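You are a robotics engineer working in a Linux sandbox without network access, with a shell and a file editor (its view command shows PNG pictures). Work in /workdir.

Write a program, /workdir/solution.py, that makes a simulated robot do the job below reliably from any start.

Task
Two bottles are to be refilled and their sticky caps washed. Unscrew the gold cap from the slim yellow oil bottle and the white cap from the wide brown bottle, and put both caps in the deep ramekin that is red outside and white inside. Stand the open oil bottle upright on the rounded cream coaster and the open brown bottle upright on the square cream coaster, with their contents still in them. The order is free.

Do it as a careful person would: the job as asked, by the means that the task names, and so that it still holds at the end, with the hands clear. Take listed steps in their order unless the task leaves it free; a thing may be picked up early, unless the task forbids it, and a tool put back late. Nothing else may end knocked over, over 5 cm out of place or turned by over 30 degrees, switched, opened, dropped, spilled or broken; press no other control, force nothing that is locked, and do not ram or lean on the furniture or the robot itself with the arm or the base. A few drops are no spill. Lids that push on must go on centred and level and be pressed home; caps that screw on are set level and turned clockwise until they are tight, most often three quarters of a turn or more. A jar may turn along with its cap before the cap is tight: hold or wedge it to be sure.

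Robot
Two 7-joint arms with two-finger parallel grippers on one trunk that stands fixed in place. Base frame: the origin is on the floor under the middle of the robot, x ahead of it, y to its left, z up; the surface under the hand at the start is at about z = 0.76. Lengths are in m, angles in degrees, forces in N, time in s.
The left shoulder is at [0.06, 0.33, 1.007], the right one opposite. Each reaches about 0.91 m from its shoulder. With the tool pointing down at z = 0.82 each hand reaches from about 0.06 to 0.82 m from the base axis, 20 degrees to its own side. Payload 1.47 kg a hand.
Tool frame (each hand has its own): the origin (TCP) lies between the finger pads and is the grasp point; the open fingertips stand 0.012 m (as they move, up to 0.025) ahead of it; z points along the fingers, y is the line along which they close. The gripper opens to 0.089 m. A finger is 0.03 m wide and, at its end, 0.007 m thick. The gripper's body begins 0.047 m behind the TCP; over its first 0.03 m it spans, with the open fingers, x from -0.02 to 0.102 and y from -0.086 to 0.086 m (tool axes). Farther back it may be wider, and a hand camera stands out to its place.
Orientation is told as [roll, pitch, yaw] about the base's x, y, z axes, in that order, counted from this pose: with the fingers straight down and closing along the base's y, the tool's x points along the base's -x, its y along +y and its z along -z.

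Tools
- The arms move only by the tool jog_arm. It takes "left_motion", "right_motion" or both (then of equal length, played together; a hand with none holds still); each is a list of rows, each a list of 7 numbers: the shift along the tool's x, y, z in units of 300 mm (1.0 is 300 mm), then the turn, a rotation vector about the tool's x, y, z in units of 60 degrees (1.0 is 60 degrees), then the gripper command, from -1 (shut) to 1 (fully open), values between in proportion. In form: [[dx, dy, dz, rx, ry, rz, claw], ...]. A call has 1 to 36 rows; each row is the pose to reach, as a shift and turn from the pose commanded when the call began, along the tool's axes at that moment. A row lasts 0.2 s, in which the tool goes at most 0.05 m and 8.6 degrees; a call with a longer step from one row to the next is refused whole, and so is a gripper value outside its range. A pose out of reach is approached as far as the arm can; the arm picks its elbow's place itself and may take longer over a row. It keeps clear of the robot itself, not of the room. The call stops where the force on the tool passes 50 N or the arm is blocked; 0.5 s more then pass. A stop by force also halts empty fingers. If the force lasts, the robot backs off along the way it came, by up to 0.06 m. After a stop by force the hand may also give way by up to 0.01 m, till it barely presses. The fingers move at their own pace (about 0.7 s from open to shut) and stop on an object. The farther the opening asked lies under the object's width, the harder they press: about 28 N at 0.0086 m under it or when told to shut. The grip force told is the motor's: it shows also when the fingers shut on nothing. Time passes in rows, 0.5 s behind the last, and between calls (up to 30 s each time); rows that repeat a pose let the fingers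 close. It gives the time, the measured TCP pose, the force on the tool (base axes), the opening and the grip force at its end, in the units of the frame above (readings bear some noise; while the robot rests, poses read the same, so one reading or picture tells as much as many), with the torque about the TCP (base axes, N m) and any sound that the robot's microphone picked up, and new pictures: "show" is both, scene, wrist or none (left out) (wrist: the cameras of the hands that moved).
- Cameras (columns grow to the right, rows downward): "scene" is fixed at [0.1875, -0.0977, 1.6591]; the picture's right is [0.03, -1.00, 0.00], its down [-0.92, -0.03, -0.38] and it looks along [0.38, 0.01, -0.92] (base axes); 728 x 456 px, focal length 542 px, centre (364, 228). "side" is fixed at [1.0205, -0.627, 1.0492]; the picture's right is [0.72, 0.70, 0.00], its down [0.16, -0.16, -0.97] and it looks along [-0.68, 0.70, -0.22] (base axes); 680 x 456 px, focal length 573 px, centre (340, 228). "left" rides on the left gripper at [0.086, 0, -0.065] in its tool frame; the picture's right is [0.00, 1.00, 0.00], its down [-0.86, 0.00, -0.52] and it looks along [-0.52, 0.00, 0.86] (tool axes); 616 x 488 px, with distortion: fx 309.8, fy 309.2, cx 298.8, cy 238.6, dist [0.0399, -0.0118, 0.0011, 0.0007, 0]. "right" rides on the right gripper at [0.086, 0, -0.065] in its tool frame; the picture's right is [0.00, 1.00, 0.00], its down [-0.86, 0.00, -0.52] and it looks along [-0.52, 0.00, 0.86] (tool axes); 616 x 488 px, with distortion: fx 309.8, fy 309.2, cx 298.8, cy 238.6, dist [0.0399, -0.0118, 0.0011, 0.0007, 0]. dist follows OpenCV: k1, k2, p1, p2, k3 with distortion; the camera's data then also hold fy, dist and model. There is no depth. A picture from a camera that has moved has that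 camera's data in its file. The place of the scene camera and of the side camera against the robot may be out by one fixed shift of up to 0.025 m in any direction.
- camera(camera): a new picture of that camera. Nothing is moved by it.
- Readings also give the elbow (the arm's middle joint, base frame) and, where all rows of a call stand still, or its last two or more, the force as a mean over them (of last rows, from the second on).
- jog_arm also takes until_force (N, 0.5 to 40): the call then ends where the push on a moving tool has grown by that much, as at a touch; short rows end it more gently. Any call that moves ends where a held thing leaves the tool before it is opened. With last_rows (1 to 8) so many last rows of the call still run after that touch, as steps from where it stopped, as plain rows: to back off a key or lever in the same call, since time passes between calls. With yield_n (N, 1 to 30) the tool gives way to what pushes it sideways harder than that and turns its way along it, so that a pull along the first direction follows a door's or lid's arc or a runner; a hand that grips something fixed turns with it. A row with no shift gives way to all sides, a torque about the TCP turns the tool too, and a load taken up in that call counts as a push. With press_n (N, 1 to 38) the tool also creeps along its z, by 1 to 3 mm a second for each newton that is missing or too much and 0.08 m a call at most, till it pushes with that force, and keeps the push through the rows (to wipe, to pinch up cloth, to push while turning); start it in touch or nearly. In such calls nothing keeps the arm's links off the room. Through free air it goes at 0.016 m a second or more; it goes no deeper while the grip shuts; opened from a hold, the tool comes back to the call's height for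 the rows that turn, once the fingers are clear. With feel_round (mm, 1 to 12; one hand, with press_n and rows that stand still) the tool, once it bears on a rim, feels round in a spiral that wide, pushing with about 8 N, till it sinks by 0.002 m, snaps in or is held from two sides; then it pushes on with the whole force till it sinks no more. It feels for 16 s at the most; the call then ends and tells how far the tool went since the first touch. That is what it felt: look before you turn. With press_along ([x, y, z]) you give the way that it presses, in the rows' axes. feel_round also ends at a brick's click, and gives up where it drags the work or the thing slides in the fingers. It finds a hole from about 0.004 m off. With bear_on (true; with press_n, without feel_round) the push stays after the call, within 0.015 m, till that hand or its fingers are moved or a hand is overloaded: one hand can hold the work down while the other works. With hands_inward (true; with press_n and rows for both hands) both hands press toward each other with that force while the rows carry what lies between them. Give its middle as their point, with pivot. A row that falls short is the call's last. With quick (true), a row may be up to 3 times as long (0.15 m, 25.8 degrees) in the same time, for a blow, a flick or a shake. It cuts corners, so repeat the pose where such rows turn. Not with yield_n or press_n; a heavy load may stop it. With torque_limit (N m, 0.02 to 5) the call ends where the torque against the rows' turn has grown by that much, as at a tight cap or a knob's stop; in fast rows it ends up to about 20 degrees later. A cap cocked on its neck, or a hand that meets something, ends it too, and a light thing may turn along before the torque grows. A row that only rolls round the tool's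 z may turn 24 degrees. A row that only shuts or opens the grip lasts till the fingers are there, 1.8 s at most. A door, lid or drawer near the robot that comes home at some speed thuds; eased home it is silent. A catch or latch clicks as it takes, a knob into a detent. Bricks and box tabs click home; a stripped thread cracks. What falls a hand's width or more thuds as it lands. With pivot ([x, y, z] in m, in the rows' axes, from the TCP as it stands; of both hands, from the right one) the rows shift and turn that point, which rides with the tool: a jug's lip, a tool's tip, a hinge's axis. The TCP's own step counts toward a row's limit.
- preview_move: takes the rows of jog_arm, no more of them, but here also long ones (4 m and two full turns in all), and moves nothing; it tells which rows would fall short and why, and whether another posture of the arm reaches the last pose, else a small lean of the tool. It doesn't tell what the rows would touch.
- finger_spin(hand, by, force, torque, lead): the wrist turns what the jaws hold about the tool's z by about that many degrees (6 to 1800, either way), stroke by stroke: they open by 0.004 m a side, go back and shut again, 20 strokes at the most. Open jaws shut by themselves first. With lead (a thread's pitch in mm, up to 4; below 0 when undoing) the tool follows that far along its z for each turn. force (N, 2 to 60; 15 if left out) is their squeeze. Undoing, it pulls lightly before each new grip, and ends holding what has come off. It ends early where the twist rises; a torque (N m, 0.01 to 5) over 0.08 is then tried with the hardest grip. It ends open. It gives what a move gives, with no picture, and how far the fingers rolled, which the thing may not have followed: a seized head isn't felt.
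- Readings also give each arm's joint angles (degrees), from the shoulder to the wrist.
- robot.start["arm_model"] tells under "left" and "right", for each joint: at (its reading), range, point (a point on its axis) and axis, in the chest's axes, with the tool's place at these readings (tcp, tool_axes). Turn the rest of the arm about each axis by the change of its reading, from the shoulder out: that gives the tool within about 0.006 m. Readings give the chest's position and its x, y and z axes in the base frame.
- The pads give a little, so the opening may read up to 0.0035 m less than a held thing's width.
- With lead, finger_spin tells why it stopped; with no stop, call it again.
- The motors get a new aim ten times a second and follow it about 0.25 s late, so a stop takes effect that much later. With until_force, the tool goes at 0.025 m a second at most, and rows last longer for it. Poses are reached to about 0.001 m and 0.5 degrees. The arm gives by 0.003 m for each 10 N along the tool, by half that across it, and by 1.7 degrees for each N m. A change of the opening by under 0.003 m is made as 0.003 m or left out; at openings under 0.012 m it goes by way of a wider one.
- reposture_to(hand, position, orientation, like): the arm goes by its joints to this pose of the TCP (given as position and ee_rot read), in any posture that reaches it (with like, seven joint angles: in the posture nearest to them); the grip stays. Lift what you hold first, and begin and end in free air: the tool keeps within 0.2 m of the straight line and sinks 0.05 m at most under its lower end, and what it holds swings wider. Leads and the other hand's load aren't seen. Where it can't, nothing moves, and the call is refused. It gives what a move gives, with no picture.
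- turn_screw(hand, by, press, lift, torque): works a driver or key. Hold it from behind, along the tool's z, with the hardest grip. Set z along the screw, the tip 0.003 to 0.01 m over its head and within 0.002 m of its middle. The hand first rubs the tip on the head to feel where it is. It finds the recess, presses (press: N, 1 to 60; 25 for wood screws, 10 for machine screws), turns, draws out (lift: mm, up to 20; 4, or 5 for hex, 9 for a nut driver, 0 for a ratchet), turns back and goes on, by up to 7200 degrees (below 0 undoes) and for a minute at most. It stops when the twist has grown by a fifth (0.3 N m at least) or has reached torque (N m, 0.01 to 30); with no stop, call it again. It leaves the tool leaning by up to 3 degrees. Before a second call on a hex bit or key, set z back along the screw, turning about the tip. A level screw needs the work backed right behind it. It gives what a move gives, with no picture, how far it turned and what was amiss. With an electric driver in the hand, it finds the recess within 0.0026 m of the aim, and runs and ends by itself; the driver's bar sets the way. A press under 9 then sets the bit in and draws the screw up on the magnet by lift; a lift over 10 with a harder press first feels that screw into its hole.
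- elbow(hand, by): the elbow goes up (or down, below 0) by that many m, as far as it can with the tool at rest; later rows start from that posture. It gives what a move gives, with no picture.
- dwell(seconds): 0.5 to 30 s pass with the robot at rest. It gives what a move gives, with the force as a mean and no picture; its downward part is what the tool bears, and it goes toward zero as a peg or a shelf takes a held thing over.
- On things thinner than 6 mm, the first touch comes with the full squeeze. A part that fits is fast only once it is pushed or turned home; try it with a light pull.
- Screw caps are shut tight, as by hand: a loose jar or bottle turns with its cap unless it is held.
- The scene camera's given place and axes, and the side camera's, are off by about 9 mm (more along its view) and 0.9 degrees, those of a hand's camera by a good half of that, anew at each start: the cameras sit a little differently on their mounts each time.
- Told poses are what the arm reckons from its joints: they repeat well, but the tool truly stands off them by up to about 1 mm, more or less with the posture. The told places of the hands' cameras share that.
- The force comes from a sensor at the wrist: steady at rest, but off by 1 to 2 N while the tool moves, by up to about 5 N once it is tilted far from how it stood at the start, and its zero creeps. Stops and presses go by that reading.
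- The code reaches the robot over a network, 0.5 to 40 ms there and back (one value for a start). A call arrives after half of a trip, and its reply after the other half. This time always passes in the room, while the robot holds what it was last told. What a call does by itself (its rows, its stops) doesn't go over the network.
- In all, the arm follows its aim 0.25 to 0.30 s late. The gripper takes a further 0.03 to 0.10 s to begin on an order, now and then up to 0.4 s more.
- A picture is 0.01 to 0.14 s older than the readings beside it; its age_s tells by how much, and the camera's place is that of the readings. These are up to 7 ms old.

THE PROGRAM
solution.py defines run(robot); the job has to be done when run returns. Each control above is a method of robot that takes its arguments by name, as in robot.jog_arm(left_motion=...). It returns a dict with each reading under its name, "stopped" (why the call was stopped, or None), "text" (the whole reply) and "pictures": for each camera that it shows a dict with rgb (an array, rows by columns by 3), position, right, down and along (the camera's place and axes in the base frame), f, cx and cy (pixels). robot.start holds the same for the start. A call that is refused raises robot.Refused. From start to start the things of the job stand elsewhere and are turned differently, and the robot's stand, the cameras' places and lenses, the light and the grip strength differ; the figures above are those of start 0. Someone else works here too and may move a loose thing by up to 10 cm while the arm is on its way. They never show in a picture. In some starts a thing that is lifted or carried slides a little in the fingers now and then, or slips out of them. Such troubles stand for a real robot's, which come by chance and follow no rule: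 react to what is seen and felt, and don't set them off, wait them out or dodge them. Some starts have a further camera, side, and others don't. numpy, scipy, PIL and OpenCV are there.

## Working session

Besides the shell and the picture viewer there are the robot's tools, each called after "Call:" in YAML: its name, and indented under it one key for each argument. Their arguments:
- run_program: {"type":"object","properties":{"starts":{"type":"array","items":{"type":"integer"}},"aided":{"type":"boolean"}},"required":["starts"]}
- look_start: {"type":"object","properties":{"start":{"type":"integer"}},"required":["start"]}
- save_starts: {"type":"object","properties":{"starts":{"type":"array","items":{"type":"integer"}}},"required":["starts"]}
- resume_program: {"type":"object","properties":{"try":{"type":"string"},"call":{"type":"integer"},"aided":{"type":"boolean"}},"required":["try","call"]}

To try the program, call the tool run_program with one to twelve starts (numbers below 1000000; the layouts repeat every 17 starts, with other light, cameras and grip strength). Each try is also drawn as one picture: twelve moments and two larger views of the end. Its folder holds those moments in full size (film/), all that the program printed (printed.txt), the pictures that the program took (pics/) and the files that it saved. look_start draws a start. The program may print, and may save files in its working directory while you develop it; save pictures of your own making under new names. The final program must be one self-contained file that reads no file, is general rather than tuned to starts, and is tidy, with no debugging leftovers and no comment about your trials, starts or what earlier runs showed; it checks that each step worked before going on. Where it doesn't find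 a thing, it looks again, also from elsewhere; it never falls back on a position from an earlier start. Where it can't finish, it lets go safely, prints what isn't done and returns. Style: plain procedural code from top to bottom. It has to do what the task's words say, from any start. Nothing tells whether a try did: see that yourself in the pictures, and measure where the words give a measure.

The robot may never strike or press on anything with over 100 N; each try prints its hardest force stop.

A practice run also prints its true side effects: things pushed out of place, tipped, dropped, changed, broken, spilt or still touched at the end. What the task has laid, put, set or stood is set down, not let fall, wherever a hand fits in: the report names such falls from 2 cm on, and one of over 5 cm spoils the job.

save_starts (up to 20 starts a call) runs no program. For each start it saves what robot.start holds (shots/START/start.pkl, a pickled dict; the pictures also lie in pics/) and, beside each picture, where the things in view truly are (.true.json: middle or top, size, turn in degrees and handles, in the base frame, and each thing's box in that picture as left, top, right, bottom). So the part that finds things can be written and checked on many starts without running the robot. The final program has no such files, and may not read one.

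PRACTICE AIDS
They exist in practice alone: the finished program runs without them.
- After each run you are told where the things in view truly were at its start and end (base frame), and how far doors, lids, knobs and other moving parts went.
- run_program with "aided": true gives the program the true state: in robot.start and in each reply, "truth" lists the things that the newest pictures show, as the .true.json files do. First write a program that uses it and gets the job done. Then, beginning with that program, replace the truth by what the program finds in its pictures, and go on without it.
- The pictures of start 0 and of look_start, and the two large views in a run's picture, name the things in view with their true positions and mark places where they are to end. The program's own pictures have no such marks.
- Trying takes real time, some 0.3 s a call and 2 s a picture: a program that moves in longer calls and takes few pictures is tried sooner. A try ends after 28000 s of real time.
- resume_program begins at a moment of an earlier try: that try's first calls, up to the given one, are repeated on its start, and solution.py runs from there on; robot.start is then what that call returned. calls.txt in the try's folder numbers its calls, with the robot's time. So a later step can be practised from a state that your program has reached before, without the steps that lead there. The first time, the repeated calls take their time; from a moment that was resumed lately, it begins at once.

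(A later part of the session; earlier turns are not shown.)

Call:
run_program:
  starts: [100,101,102,103,104,105]
  aided: false

```text
start 100: the program ran to its end; ended at 427 s after 231 calls; force stops 0; side effects: none; picture: runs/021_start100/film.png
truly, at the start (base frame, m): oil bottle middle [0.582, 0.097, 0.816], turned -85.0 degrees; lid middle [0.582, 0.097, 0.868], turned -85.0 degrees; ramekin middle [0.646, -0.044, 0.783], turned 145.0 degrees; vitamin bottle middle [0.698, 0.082, 0.823], turned -86.0 degrees; lid middle [0.698, 0.082, 0.88], turned -86.0 degrees; round clay coaster middle [0.366, -0.25, 0.764], turned -36.0 degrees; square clay coaster middle [0.808, -0.257, 0.764], turned -149.0 degrees; clear plastic film middle [0.438, 0.051, 0.773], its own corners [[0.354, 0.121, 0.76], [0.341, 0.001, 0.76], [0.522, -0.019, 0.76], [0.536, 0.098, 0.76]], 99% lying open; clear parts tray middle [0.436, 0.045, 0.769], turned -90.0 degrees; instruction leaflet middle [0.427, 0.039, 0.76], its own corners [[0.338, 0.097, 0.76], [0.358, -0.041, 0.76], [0.516, -0.018, 0.76], [0.496, 0.12, 0.76]], 100% lying open; used paper towel middle [0.394, 0.247, 0.765], its own corners [[0.346, 0.277, 0.763], [0.392, 0.19, 0.765], [0.442, 0.216, 0.763], [0.397, 0.304, 0.764]], 100% lying open; used paper towel middle [0.384, 0.271, 0.77], its own corners [[0.34, 0.333, 0.769], [0.402, 0.195, 0.768], [0.429, 0.209, 0.771], [0.367, 0.347, 0.771]], 90% lying open; wheel head middle [0.458, 0.396, 0.841], turned -90.0 degrees; wheel speed dial middle [0.462, 0.331, 0.799], turned to 0.0 degrees (shut 0.0, open 180.0); splash pan middle [0.458, 0.396, 0.827], turned -79.0 degrees; vase shaping guide middle [0.416, 0.317, 0.767], turned -90.0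 degrees
truly, at the end (base frame, m): oil bottle middle [0.367, -0.25, 0.824], turned -113.0 degrees; lid middle [0.646, -0.044, 0.795], turned -104.0 degrees; ramekin middle [0.646, -0.044, 0.783], turned 145.0 degrees; vitamin bottle middle [0.808, -0.258, 0.831], turned -113.0 degrees; lid middle [0.646, -0.045, 0.777], turned -168.0 degrees; round clay coaster middle [0.366, -0.25, 0.764], turned -36.0 degrees; square clay coaster middle [0.808, -0.257, 0.764], turned -149.0 degrees; wheel head middle [0.458, 0.396, 0.841], turned -90.0 degrees; splash pan middle [0.458, 0.396, 0.827], turned -79.0 degrees; mini pottery wheel middle [0.458, 0.396, 0.796], turned -79.0 degrees; wheel speed dial middle [0.462, 0.331, 0.799], turned to 0.0 degrees (shut 0.0, open 180.0); smeared foil scrap middle [0.341, 0.379, 0.764], its own corners [[0.319, 0.407, 0.763], [0.325, 0.347, 0.763], [0.363, 0.351, 0.763], [0.357, 0.411, 0.763]], 100% lying open; clay comb middle [0.39, 0.394, 0.764], turned -90.0 degrees; cardboard box middle [0.476, 0.336, 0.801], turned -71.0 degrees; bowl shaping guide middle [0.431, 0.331, 0.767], turned -90.0 degrees; vase shaping guide middle [0.416, 0.317, 0.767], turned -90.0 degrees
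truly, parts that move: wheel speed dial turns from 0 (shut) to 180 (open) degrees: 0 at the start, 0 to 0 on the way, 0 at the end; tea light carton lid turns from 0 (shut) to 170 (open) degrees: -0 at the start, -0 to -0 on the way, -0 at the end

start 101: the program ran to its end; ended at 423 s after 230 calls; force stops 0; side effects: none; picture: runs/021_start101/film.png
truly, at the start (base frame, m): oil bottle middle [0.578, 0.063, 0.816], turned 96.0 degrees; lid middle [0.578, 0.063, 0.868], turned 96.0 degrees; ramekin middle [0.596, -0.063, 0.783], turned 84.0 degrees; vitamin bottle middle [0.698, -0.004, 0.823], turned 90.0 degrees; lid middle [0.698, -0.004, 0.88], turned 90.0 degrees; round clay coaster middle [0.401, -0.122, 0.764], turned -100.0 degrees; square clay coaster middle [0.738, -0.311, 0.764], turned -113.0 degrees; used paper towel middle [0.394, 0.247, 0.765], its own corners [[0.346, 0.278, 0.763], [0.391, 0.19, 0.765], [0.442, 0.216, 0.763], [0.397, 0.304, 0.764]], 100% lying open; wheel speed dial middle [0.462, 0.331, 0.799], turned to 0.0 degrees (shut 0.0, open 180.0); used paper towel middle [0.384, 0.271, 0.77], its own corners [[0.339, 0.333, 0.769], [0.402, 0.195, 0.768], [0.429, 0.209, 0.771], [0.366, 0.347, 0.771]], 90% lying open; clear plastic film middle [0.438, 0.051, 0.773], its own corners [[0.354, 0.121, 0.76], [0.341, 0.001, 0.76], [0.522, -0.019, 0.76], [0.536, 0.098, 0.76]], 99% lying open; wheel head middle [0.458, 0.396, 0.841], turned -90.0 degrees; clay mould tube middle [0.571, 0.245, 0.784], turned -90.0 degrees; cardboard box middle [0.476, 0.336, 0.801], turned -71.0 degrees; clear parts tray middle [0.436, 0.045, 0.769], turned -90.0 degrees; vase shaping guide middle [0.416, 0.317, 0.767], turned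 -90.0 degrees
truly, at the end (base frame, m): oil bottle middle [0.402, -0.12, 0.824], turned 86.0 degrees; lid middle [0.593, -0.064, 0.795], turned 62.0 degrees; ramekin middle [0.596, -0.064, 0.783], turned 84.0 degrees; vitamin bottle middle [0.739, -0.313, 0.831], turned 66.0 degrees; lid middle [0.596, -0.064, 0.777], turned -9.0 degrees; round clay coaster middle [0.401, -0.122, 0.764], turned -100.0 degrees; square clay coaster middle [0.738, -0.311, 0.764], turned -113.0 degrees; wheel head middle [0.458, 0.396, 0.841], turned -90.0 degrees; splash pan middle [0.458, 0.396, 0.827], turned -79.0 degrees; mini pottery wheel middle [0.458, 0.396, 0.796], turned -79.0 degrees; wheel speed dial middle [0.462, 0.331, 0.799], turned to 0.0 degrees (shut 0.0, open 180.0); smeared foil scrap middle [0.341, 0.379, 0.764], its own corners [[0.319, 0.407, 0.763], [0.325, 0.347, 0.763], [0.363, 0.351, 0.763], [0.357, 0.411, 0.763]], 100% lying open; clay comb middle [0.39, 0.394, 0.764], turned -90.0 degrees; cardboard box middle [0.476, 0.336, 0.801], turned -71.0 degrees; bowl shaping guide middle [0.431, 0.332, 0.767], turned -90.0 degrees; vase shaping guide middle [0.416, 0.317, 0.767], turned -90.0 degrees
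truly, parts that move: wheel speed dial turns from 0 (shut) to 180 (open) degrees: 0 at the start, 0 to 0 on the way, 0 at the end; tea light carton lid turns from 0 (shut) to 170 (open) degrees: -0 at the start, -0 to -0 on the way, -0 at the end; wheel spindle turns from 0 (shut) to 360 (open) degrees: -0 at the start, -0 to -0 on the way, -0 at the end

start 102: the program ran to its end; ended at 379 s after 203 calls; force stops 0; side effects: none; picture: runs/021_start102/film.png
truly, at the start (base frame, m): oil bottle middle [0.621, 0.071, 0.816], turned -26.0 degrees; lid middle [0.621, 0.071, 0.868], turned -26.0 degrees; ramekin middle [0.494, -0.141, 0.783], turned -24.0 degrees; vitamin bottle middle [0.722, 0.059, 0.823], turned -96.0 degrees; lid middle [0.722, 0.059, 0.88], turned -96.0 degrees; round clay coaster middle [0.69, -0.223, 0.764], turned -30.0 degrees; square clay coaster middle [0.473, -0.269, 0.764], turned 164.0 degrees; used paper towel middle [0.394, 0.247, 0.765], its own corners [[0.346, 0.277, 0.763], [0.392, 0.19, 0.765], [0.442, 0.216, 0.763], [0.397, 0.304, 0.764]], 100% lying open; wheel speed dial middle [0.462, 0.331, 0.799], turned to 0.0 degrees (shut 0.0, open 180.0); used paper towel middle [0.384, 0.271, 0.77], its own corners [[0.34, 0.333, 0.769], [0.402, 0.195, 0.768], [0.429, 0.209, 0.771], [0.367, 0.347, 0.771]], 90% lying open; clear plastic film middle [0.438, 0.051, 0.773], its own corners [[0.354, 0.121, 0.76], [0.341, 0.001, 0.76], [0.522, -0.019, 0.76], [0.536, 0.098, 0.76]], 99% lying open; wheel head middle [0.458, 0.396, 0.841], turned -90.0 degrees; cardboard box middle [0.476, 0.336, 0.801], turned -71.0 degrees; clay mould tube middle [0.571, 0.245, 0.784], turned -90.0 degrees; clear parts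 tray middle [0.436, 0.045, 0.769], turned -90.0 degrees; vase shaping guide middle [0.416, 0.317, 0.767], turned -90.0 degrees
truly, at the end (base frame, m): oil bottle middle [0.689, -0.224, 0.824], turned -52.0 degrees; lid middle [0.493, -0.14, 0.795], turned -42.0 degrees; ramekin middle [0.493, -0.14, 0.783], turned -24.0 degrees; vitamin bottle middle [0.474, -0.268, 0.831], turned -116.0 degrees; lid middle [0.492, -0.14, 0.777], turned -132.0 degrees; round clay coaster middle [0.69, -0.223, 0.764], turned -30.0 degrees; square clay coaster middle [0.473, -0.269, 0.764], turned 164.0 degrees; wheel head middle [0.458, 0.396, 0.841], turned -90.0 degrees; vitamin tablet middle [0.458, -0.26, 0.774], turned -111.0 degrees; vitamin tablet middle [0.459, -0.273, 0.774], turned -111.0 degrees; splash pan middle [0.458, 0.396, 0.827], turned -79.0 degrees; vitamin tablet middle [0.475, -0.269, 0.774], turned -111.0 degrees; vitamin tablet middle [0.475, -0.283, 0.774], turned -111.0 degrees; vitamin tablet middle [0.489, -0.277, 0.774], turned -111.0 degrees; mini pottery wheel middle [0.458, 0.396, 0.796], turned -79.0 degrees; wheel speed dial middle [0.462, 0.331, 0.799], turned to 0.0 degrees (shut 0.0, open 180.0)
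truly, parts that move: wheel speed dial turns from 0 (shut) to 180 (open) degrees: 0 at the start, 0 to 0 on the way, 0 at the end; power station handle turns from 0 (shut) to 90 (open) degrees: 80 at the start, 80 to 80 on the way, 80 at the end; tea light carton lid turns from 0 (shut) to 170 (open) degrees: -0 at the start, -0 to -0 on the way, -0 at the end

start 103: the program ran to its end; ended at 415 s after 230 calls; force stops 0; side effects: none; picture: runs/021_start103/film.png
truly, at the start (base frame, m): oil bottle middle [0.579, 0.08, 0.816], turned -102.0 degrees; lid middle [0.579, 0.08, 0.868], turned -102.0 degrees; ramekin middle [0.55, -0.055, 0.783], turned -70.0 degrees; vitamin bottle middle [0.672, 0.059, 0.823], turned -96.0 degrees; lid middle [0.672, 0.059, 0.88], turned -96.0 degrees; round clay coaster middle [0.405, -0.075, 0.764], turned -80.0 degrees; square clay coaster middle [0.742, -0.216, 0.764], turned 54.0 degrees; clear plastic film middle [0.388, 0.051, 0.773], its own corners [[0.304, 0.121, 0.76], [0.291, 0.001, 0.76], [0.472, -0.019, 0.76], [0.486, 0.098, 0.76]], 99% lying open; clear parts tray middle [0.386, 0.045, 0.769], turned -90.0 degrees; used paper towel middle [0.344, 0.247, 0.765], its own corners [[0.296, 0.278, 0.763], [0.341, 0.19, 0.765], [0.392, 0.216, 0.763], [0.347, 0.304, 0.764]], 100% lying open; used paper towel middle [0.334, 0.271, 0.77], its own corners [[0.289, 0.333, 0.769], [0.352, 0.195, 0.768], [0.379, 0.209, 0.771], [0.316, 0.347, 0.771]], 90% lying open; instruction leaflet middle [0.377, 0.039, 0.76], its own corners [[0.288, 0.097, 0.76], [0.308, -0.041, 0.76], [0.466, -0.018, 0.76], [0.446, 0.12, 0.76]], 100% lying open; wheel speed dial middle [0.412, 0.331, 0.799], turned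 to 0.0 degrees (shut 0.0, open 180.0); wheel head middle [0.408, 0.396, 0.841], turned -90.0 degrees; clay mould tube middle [0.521, 0.245, 0.784], turned -90.0 degrees; cardboard box middle [0.426, 0.336, 0.801], turned -71.0 degrees
truly, at the end (base frame, m): oil bottle middle [0.406, -0.074, 0.824], turned -105.0 degrees; lid middle [0.551, -0.056, 0.795], turned -141.0 degrees; ramekin middle [0.55, -0.056, 0.783], turned -71.0 degrees; vitamin bottle middle [0.743, -0.215, 0.831], turned -120.0 degrees; lid middle [0.551, -0.056, 0.777], turned -151.0 degrees; round clay coaster middle [0.405, -0.075, 0.764], turned -80.0 degrees; square clay coaster middle [0.742, -0.216, 0.764], turned 54.0 degrees; wheel head middle [0.408, 0.396, 0.841], turned -90.0 degrees; splash pan middle [0.408, 0.396, 0.827], turned -79.0 degrees; mini pottery wheel middle [0.408, 0.396, 0.796], turned -79.0 degrees; wheel speed dial middle [0.412, 0.331, 0.799], turned to 0.0 degrees (shut 0.0, open 180.0); clay lump middle [0.571, 0.424, 0.86]; cardboard box middle [0.426, 0.336, 0.801], turned -71.0 degrees; clay comb middle [0.34, 0.394, 0.764], turned -90.0 degrees; smeared foil scrap middle [0.291, 0.379, 0.764], its own corners [[0.269, 0.407, 0.763], [0.275, 0.347, 0.763], [0.313, 0.351, 0.763], [0.307, 0.411, 0.763]], 100% lying open; bowl shaping guide middle [0.381, 0.332, 0.767], turned -90.0 degrees
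truly, parts that move: wheel speed dial turns from 0 (shut) to 180 (open) degrees: 0 at the start, 0 to 0 on the way, 0 at the end; tea light carton lid turns from 0 (shut) to 170 (open) degrees: -0 at the start, -0 to -0 on the way, -0 at the end

start 104: the program ran to its end; ended at 410 s after 233 calls; force stops 0; side effects: none; picture: runs/021_start104/film.png
truly, at the start (base frame, m): oil bottle middle [0.566, 0.084, 0.816], turned -26.0 degrees; lid middle [0.566, 0.084, 0.868], turned -26.0 degrees; ramekin middle [0.329, -0.117, 0.783], turned 74.0 degrees; vitamin bottle middle [0.689, -0.153, 0.823], turned -168.0 degrees; lid middle [0.689, -0.153, 0.88], turned -168.0 degrees; round clay coaster middle [0.443, -0.339, 0.764], turned -137.0 degrees; square clay coaster middle [0.728, -0.272, 0.764], turned -5.0 degrees; clear plastic film middle [0.388, 0.051, 0.773], its own corners [[0.304, 0.121, 0.76], [0.291, 0.001, 0.76], [0.472, -0.019, 0.76], [0.486, 0.098, 0.76]], 99% lying open; clear parts tray middle [0.386, 0.045, 0.769], turned -90.0 degrees; instruction leaflet middle [0.377, 0.039, 0.76], its own corners [[0.288, 0.097, 0.76], [0.308, -0.041, 0.76], [0.466, -0.018, 0.76], [0.446, 0.12, 0.76]], 100% lying open; used paper towel middle [0.344, 0.247, 0.765], its own corners [[0.296, 0.277, 0.763], [0.342, 0.19, 0.765], [0.392, 0.216, 0.763], [0.347, 0.304, 0.764]], 100% lying open; clay mould tube middle [0.521, 0.245, 0.784], turned -90.0 degrees; used paper towel middle [0.334, 0.271, 0.77], its own corners [[0.29, 0.333, 0.769], [0.352, 0.195, 0.768], [0.379, 0.209, 0.771], [0.317, 0.347, 0.771]], 90% lying open; wheel speed dial middle [0.412, 0.331, 0.799], turned to 0.0 degrees (shut 0.0, open 180.0); cardboard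 box middle [0.426, 0.336, 0.801], turned -71.0 degrees; torn foil strip middle [0.594, 0.312, 0.832], turned -90.0 degrees
truly, at the end (base frame, m): oil bottle middle [0.444, -0.338, 0.824], turned -68.0 degrees; lid middle [0.331, -0.118, 0.795], turned -45.0 degrees; ramekin middle [0.331, -0.117, 0.783], turned 74.0 degrees; vitamin bottle middle [0.728, -0.272, 0.831], turned -179.0 degrees; lid middle [0.331, -0.118, 0.777], turned -160.0 degrees; round clay coaster middle [0.443, -0.339, 0.764], turned -137.0 degrees; square clay coaster middle [0.728, -0.272, 0.764], turned -5.0 degrees; wheel head middle [0.408, 0.396, 0.841], turned -90.0 degrees; splash pan middle [0.408, 0.396, 0.827], turned -79.0 degrees; power station handle middle [0.493, 0.67, 0.964], turned to 80.0 degrees (shut 0.0, open 90.0); mini pottery wheel middle [0.408, 0.396, 0.796], turned -79.0 degrees; wheel speed dial middle [0.412, 0.331, 0.799], turned to 0.0 degrees (shut 0.0, open 180.0); orange paint pot lid middle [0.439, 0.686, 0.927], turned to -0.0 degrees (shut 0.0, open 150.0); orange paint pot middle [0.439, 0.685, 0.917], turned -90.0 degrees; small paintbrush middle [0.463, 0.671, 0.91], turned 3.0 degrees; clay lump middle [0.571, 0.423, 0.86]
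truly, parts that move: wheel speed dial turns from 0 (shut) to 180 (open) degrees: 0 at the start, 0 to 0 on the way, 0 at the end; power station handle turns from 0 (shut) to 90 (open) degrees: 80 at the start, 80 to 80 on the way, 80 at the end; orange paint pot lid turns from 0 (shut) to 150 (open) degrees: -0 at the start, -0 to -0 on the way, -0 at the end; tea light carton lid turns from 0 (shut) to 170 (open) degrees: -0 at the start, -0 to -0 on the way, -0 at the end

start 105: the program ran to its end; ended at 431 s after 233 calls; force stops 0; side effects: none; picture: runs/021_start105/film.png
truly, at the start (base frame, m): oil bottle middle [0.64, 0.12, 0.816], turned -90.0 degrees; lid middle [0.64, 0.12, 0.868], turned -90.0 degrees; ramekin middle [0.65, 0.007, 0.783], turned -14.0 degrees; vitamin bottle middle [0.772, 0.059, 0.823], turned -96.0 degrees; lid middle [0.772, 0.059, 0.88], turned -96.0 degrees; round clay coaster middle [0.767, -0.168, 0.764], turned 88.0 degrees; square clay coaster middle [0.724, -0.274, 0.764], turned -42.0 degrees; used paper towel middle [0.434, 0.271, 0.77], its own corners [[0.39, 0.333, 0.769], [0.452, 0.195, 0.768], [0.479, 0.209, 0.771], [0.417, 0.347, 0.771]], 90% lying open; used paper towel middle [0.444, 0.247, 0.765], its own corners [[0.396, 0.277, 0.763], [0.442, 0.19, 0.765], [0.492, 0.216, 0.763], [0.447, 0.304, 0.764]], 100% lying open; clear plastic film middle [0.488, 0.051, 0.773], its own corners [[0.404, 0.121, 0.76], [0.391, 0.001, 0.76], [0.572, -0.019, 0.76], [0.586, 0.098, 0.76]], 99% lying open; clear parts tray middle [0.486, 0.045, 0.769], turned -90.0 degrees; instruction leaflet middle [0.477, 0.039, 0.76], its own corners [[0.388, 0.097, 0.76], [0.408, -0.041, 0.76], [0.566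, -0.018, 0.76], [0.546, 0.12, 0.76]], 100% lying open; wheel head middle [0.508, 0.396, 0.841], turned -90.0 degrees; wheel speed dial middle [0.512, 0.331, 0.799], turned to 0.0 degrees (shut 0.0, open 180.0); vase shaping guide middle [0.466, 0.317, 0.767], turned -90.0 degrees; splash pan middle [0.508, 0.396, 0.827], turned -79.0 degrees
truly, at the end (base frame, m): oil bottle middle [0.767, -0.169, 0.824], turned -115.0 degrees; lid middle [0.65, 0.005, 0.795], turned -149.0 degrees; ramekin middle [0.65, 0.006, 0.783], turned -14.0 degrees; vitamin bottle middle [0.725, -0.274, 0.831], turned -120.0 degrees; lid middle [0.651, 0.005, 0.777], turned -145.0 degrees; round clay coaster middle [0.767, -0.168, 0.764], turned 88.0 degrees; square clay coaster middle [0.724, -0.274, 0.764], turned -42.0 degrees; wheel head middle [0.508, 0.396, 0.841], turned -90.0 degrees; splash pan middle [0.508, 0.396, 0.827], turned -79.0 degrees; smeared foil scrap middle [0.391, 0.379, 0.764], its own corners [[0.369, 0.407, 0.763], [0.375, 0.347, 0.763], [0.413, 0.351, 0.763], [0.407, 0.411, 0.763]], 100% lying open; mini pottery wheel middle [0.508, 0.396, 0.796], turned -79.0 degrees; clay comb middle [0.44, 0.394, 0.764], turned -90.0 degrees; wheel speed dial middle [0.512, 0.331, 0.799], turned to 0.0 degrees (shut 0.0, open 180.0); bowl shaping guide middle [0.481, 0.331, 0.767], turned -90.0 degrees; vase shaping guide middle [0.466, 0.317, 0.767], turned -90.0 degrees; orange paint pot middle [0.539, 0.685, 0.917], turned -90.0 degrees
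truly, parts that move: wheel speed dial turns from 0 (shut) to 180 (open) degrees: 0 at the start, 0 to 0 on the way, 0 at the end; tea light carton lid turns from 0 (shut) to 170 (open) degrees: -0 at the start, -0 to -0 on the way, -0 at the end
```

View /workdir/runs/021_start102/film.png

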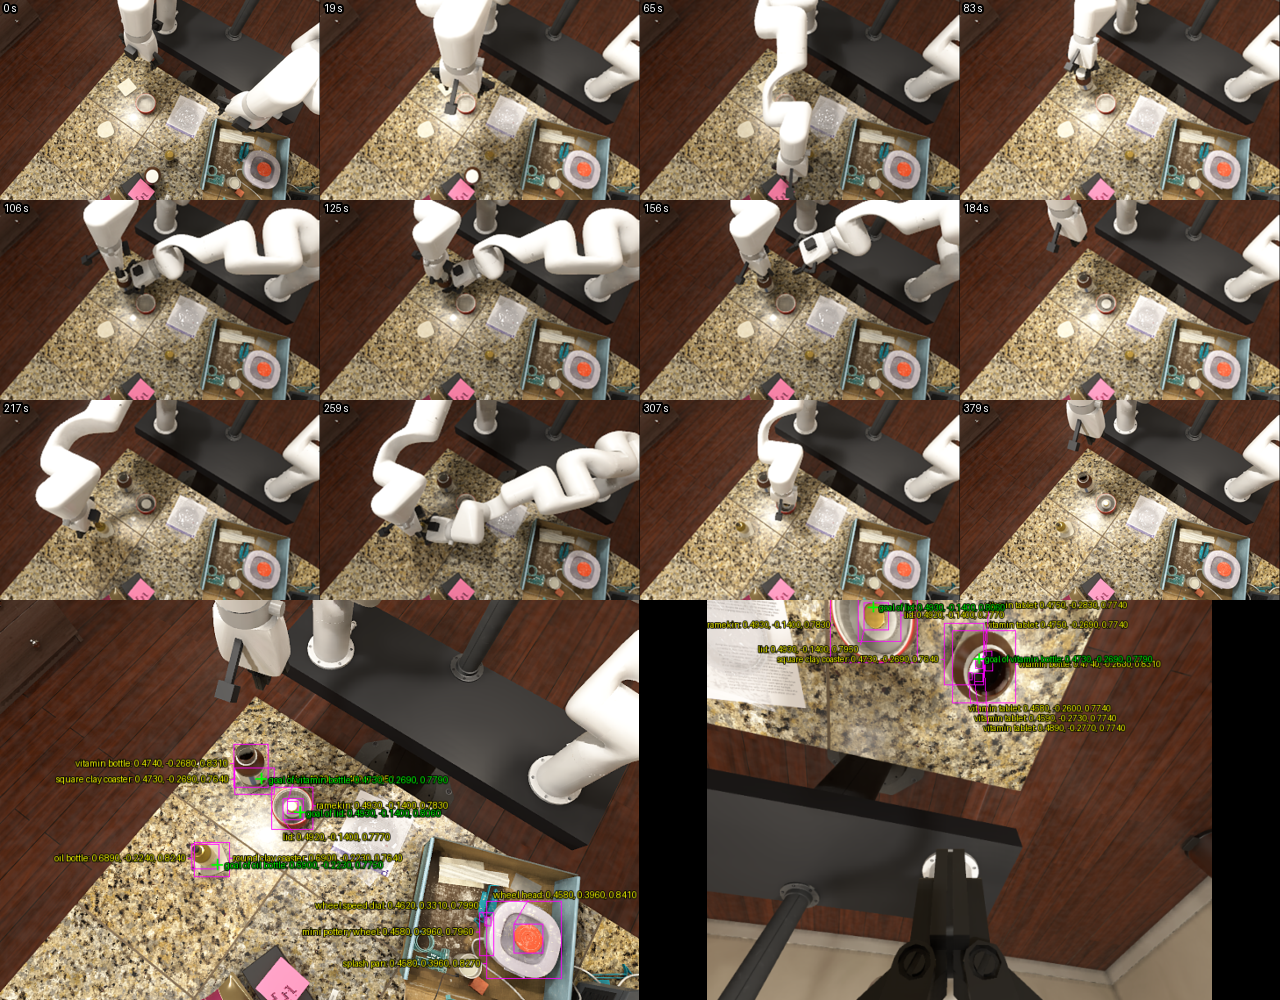

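```bash
cd /workdir && for d in runs/021_*; do echo "== $d: printed [$(cat $d/printed.txt 2>/dev/null)]"; done; ls runs/021_start102 runs/021_start102/film; head -5 runs/021_start102/calls.txt | cut -c1-250; grep -il "left the tool" runs/021_*/calls.txt
```

```text
== runs/021_start100: printed []
== runs/021_start101: printed []
== runs/021_start102: printed []
== runs/021_start103: printed []
== runs/021_start104: printed []
== runs/021_start105: printed []
runs/021_start102:
calls.txt
film
film.png
pics
printed.txt
solution.py

runs/021_start102/film:
00_0s.png
01_19s.png
02_65s.png
03_83s.png
04_106s.png
05_125s.png
06_156s.png
07_184s.png
08_217s.png
09_259s.png
10_307s.png
11_379s.png
1 1.5 s reposture_to
2 3.4 s jog_arm
3 7.2 s reposture_to
4 7.2 s camera
5 9.5 s jog_arm
```

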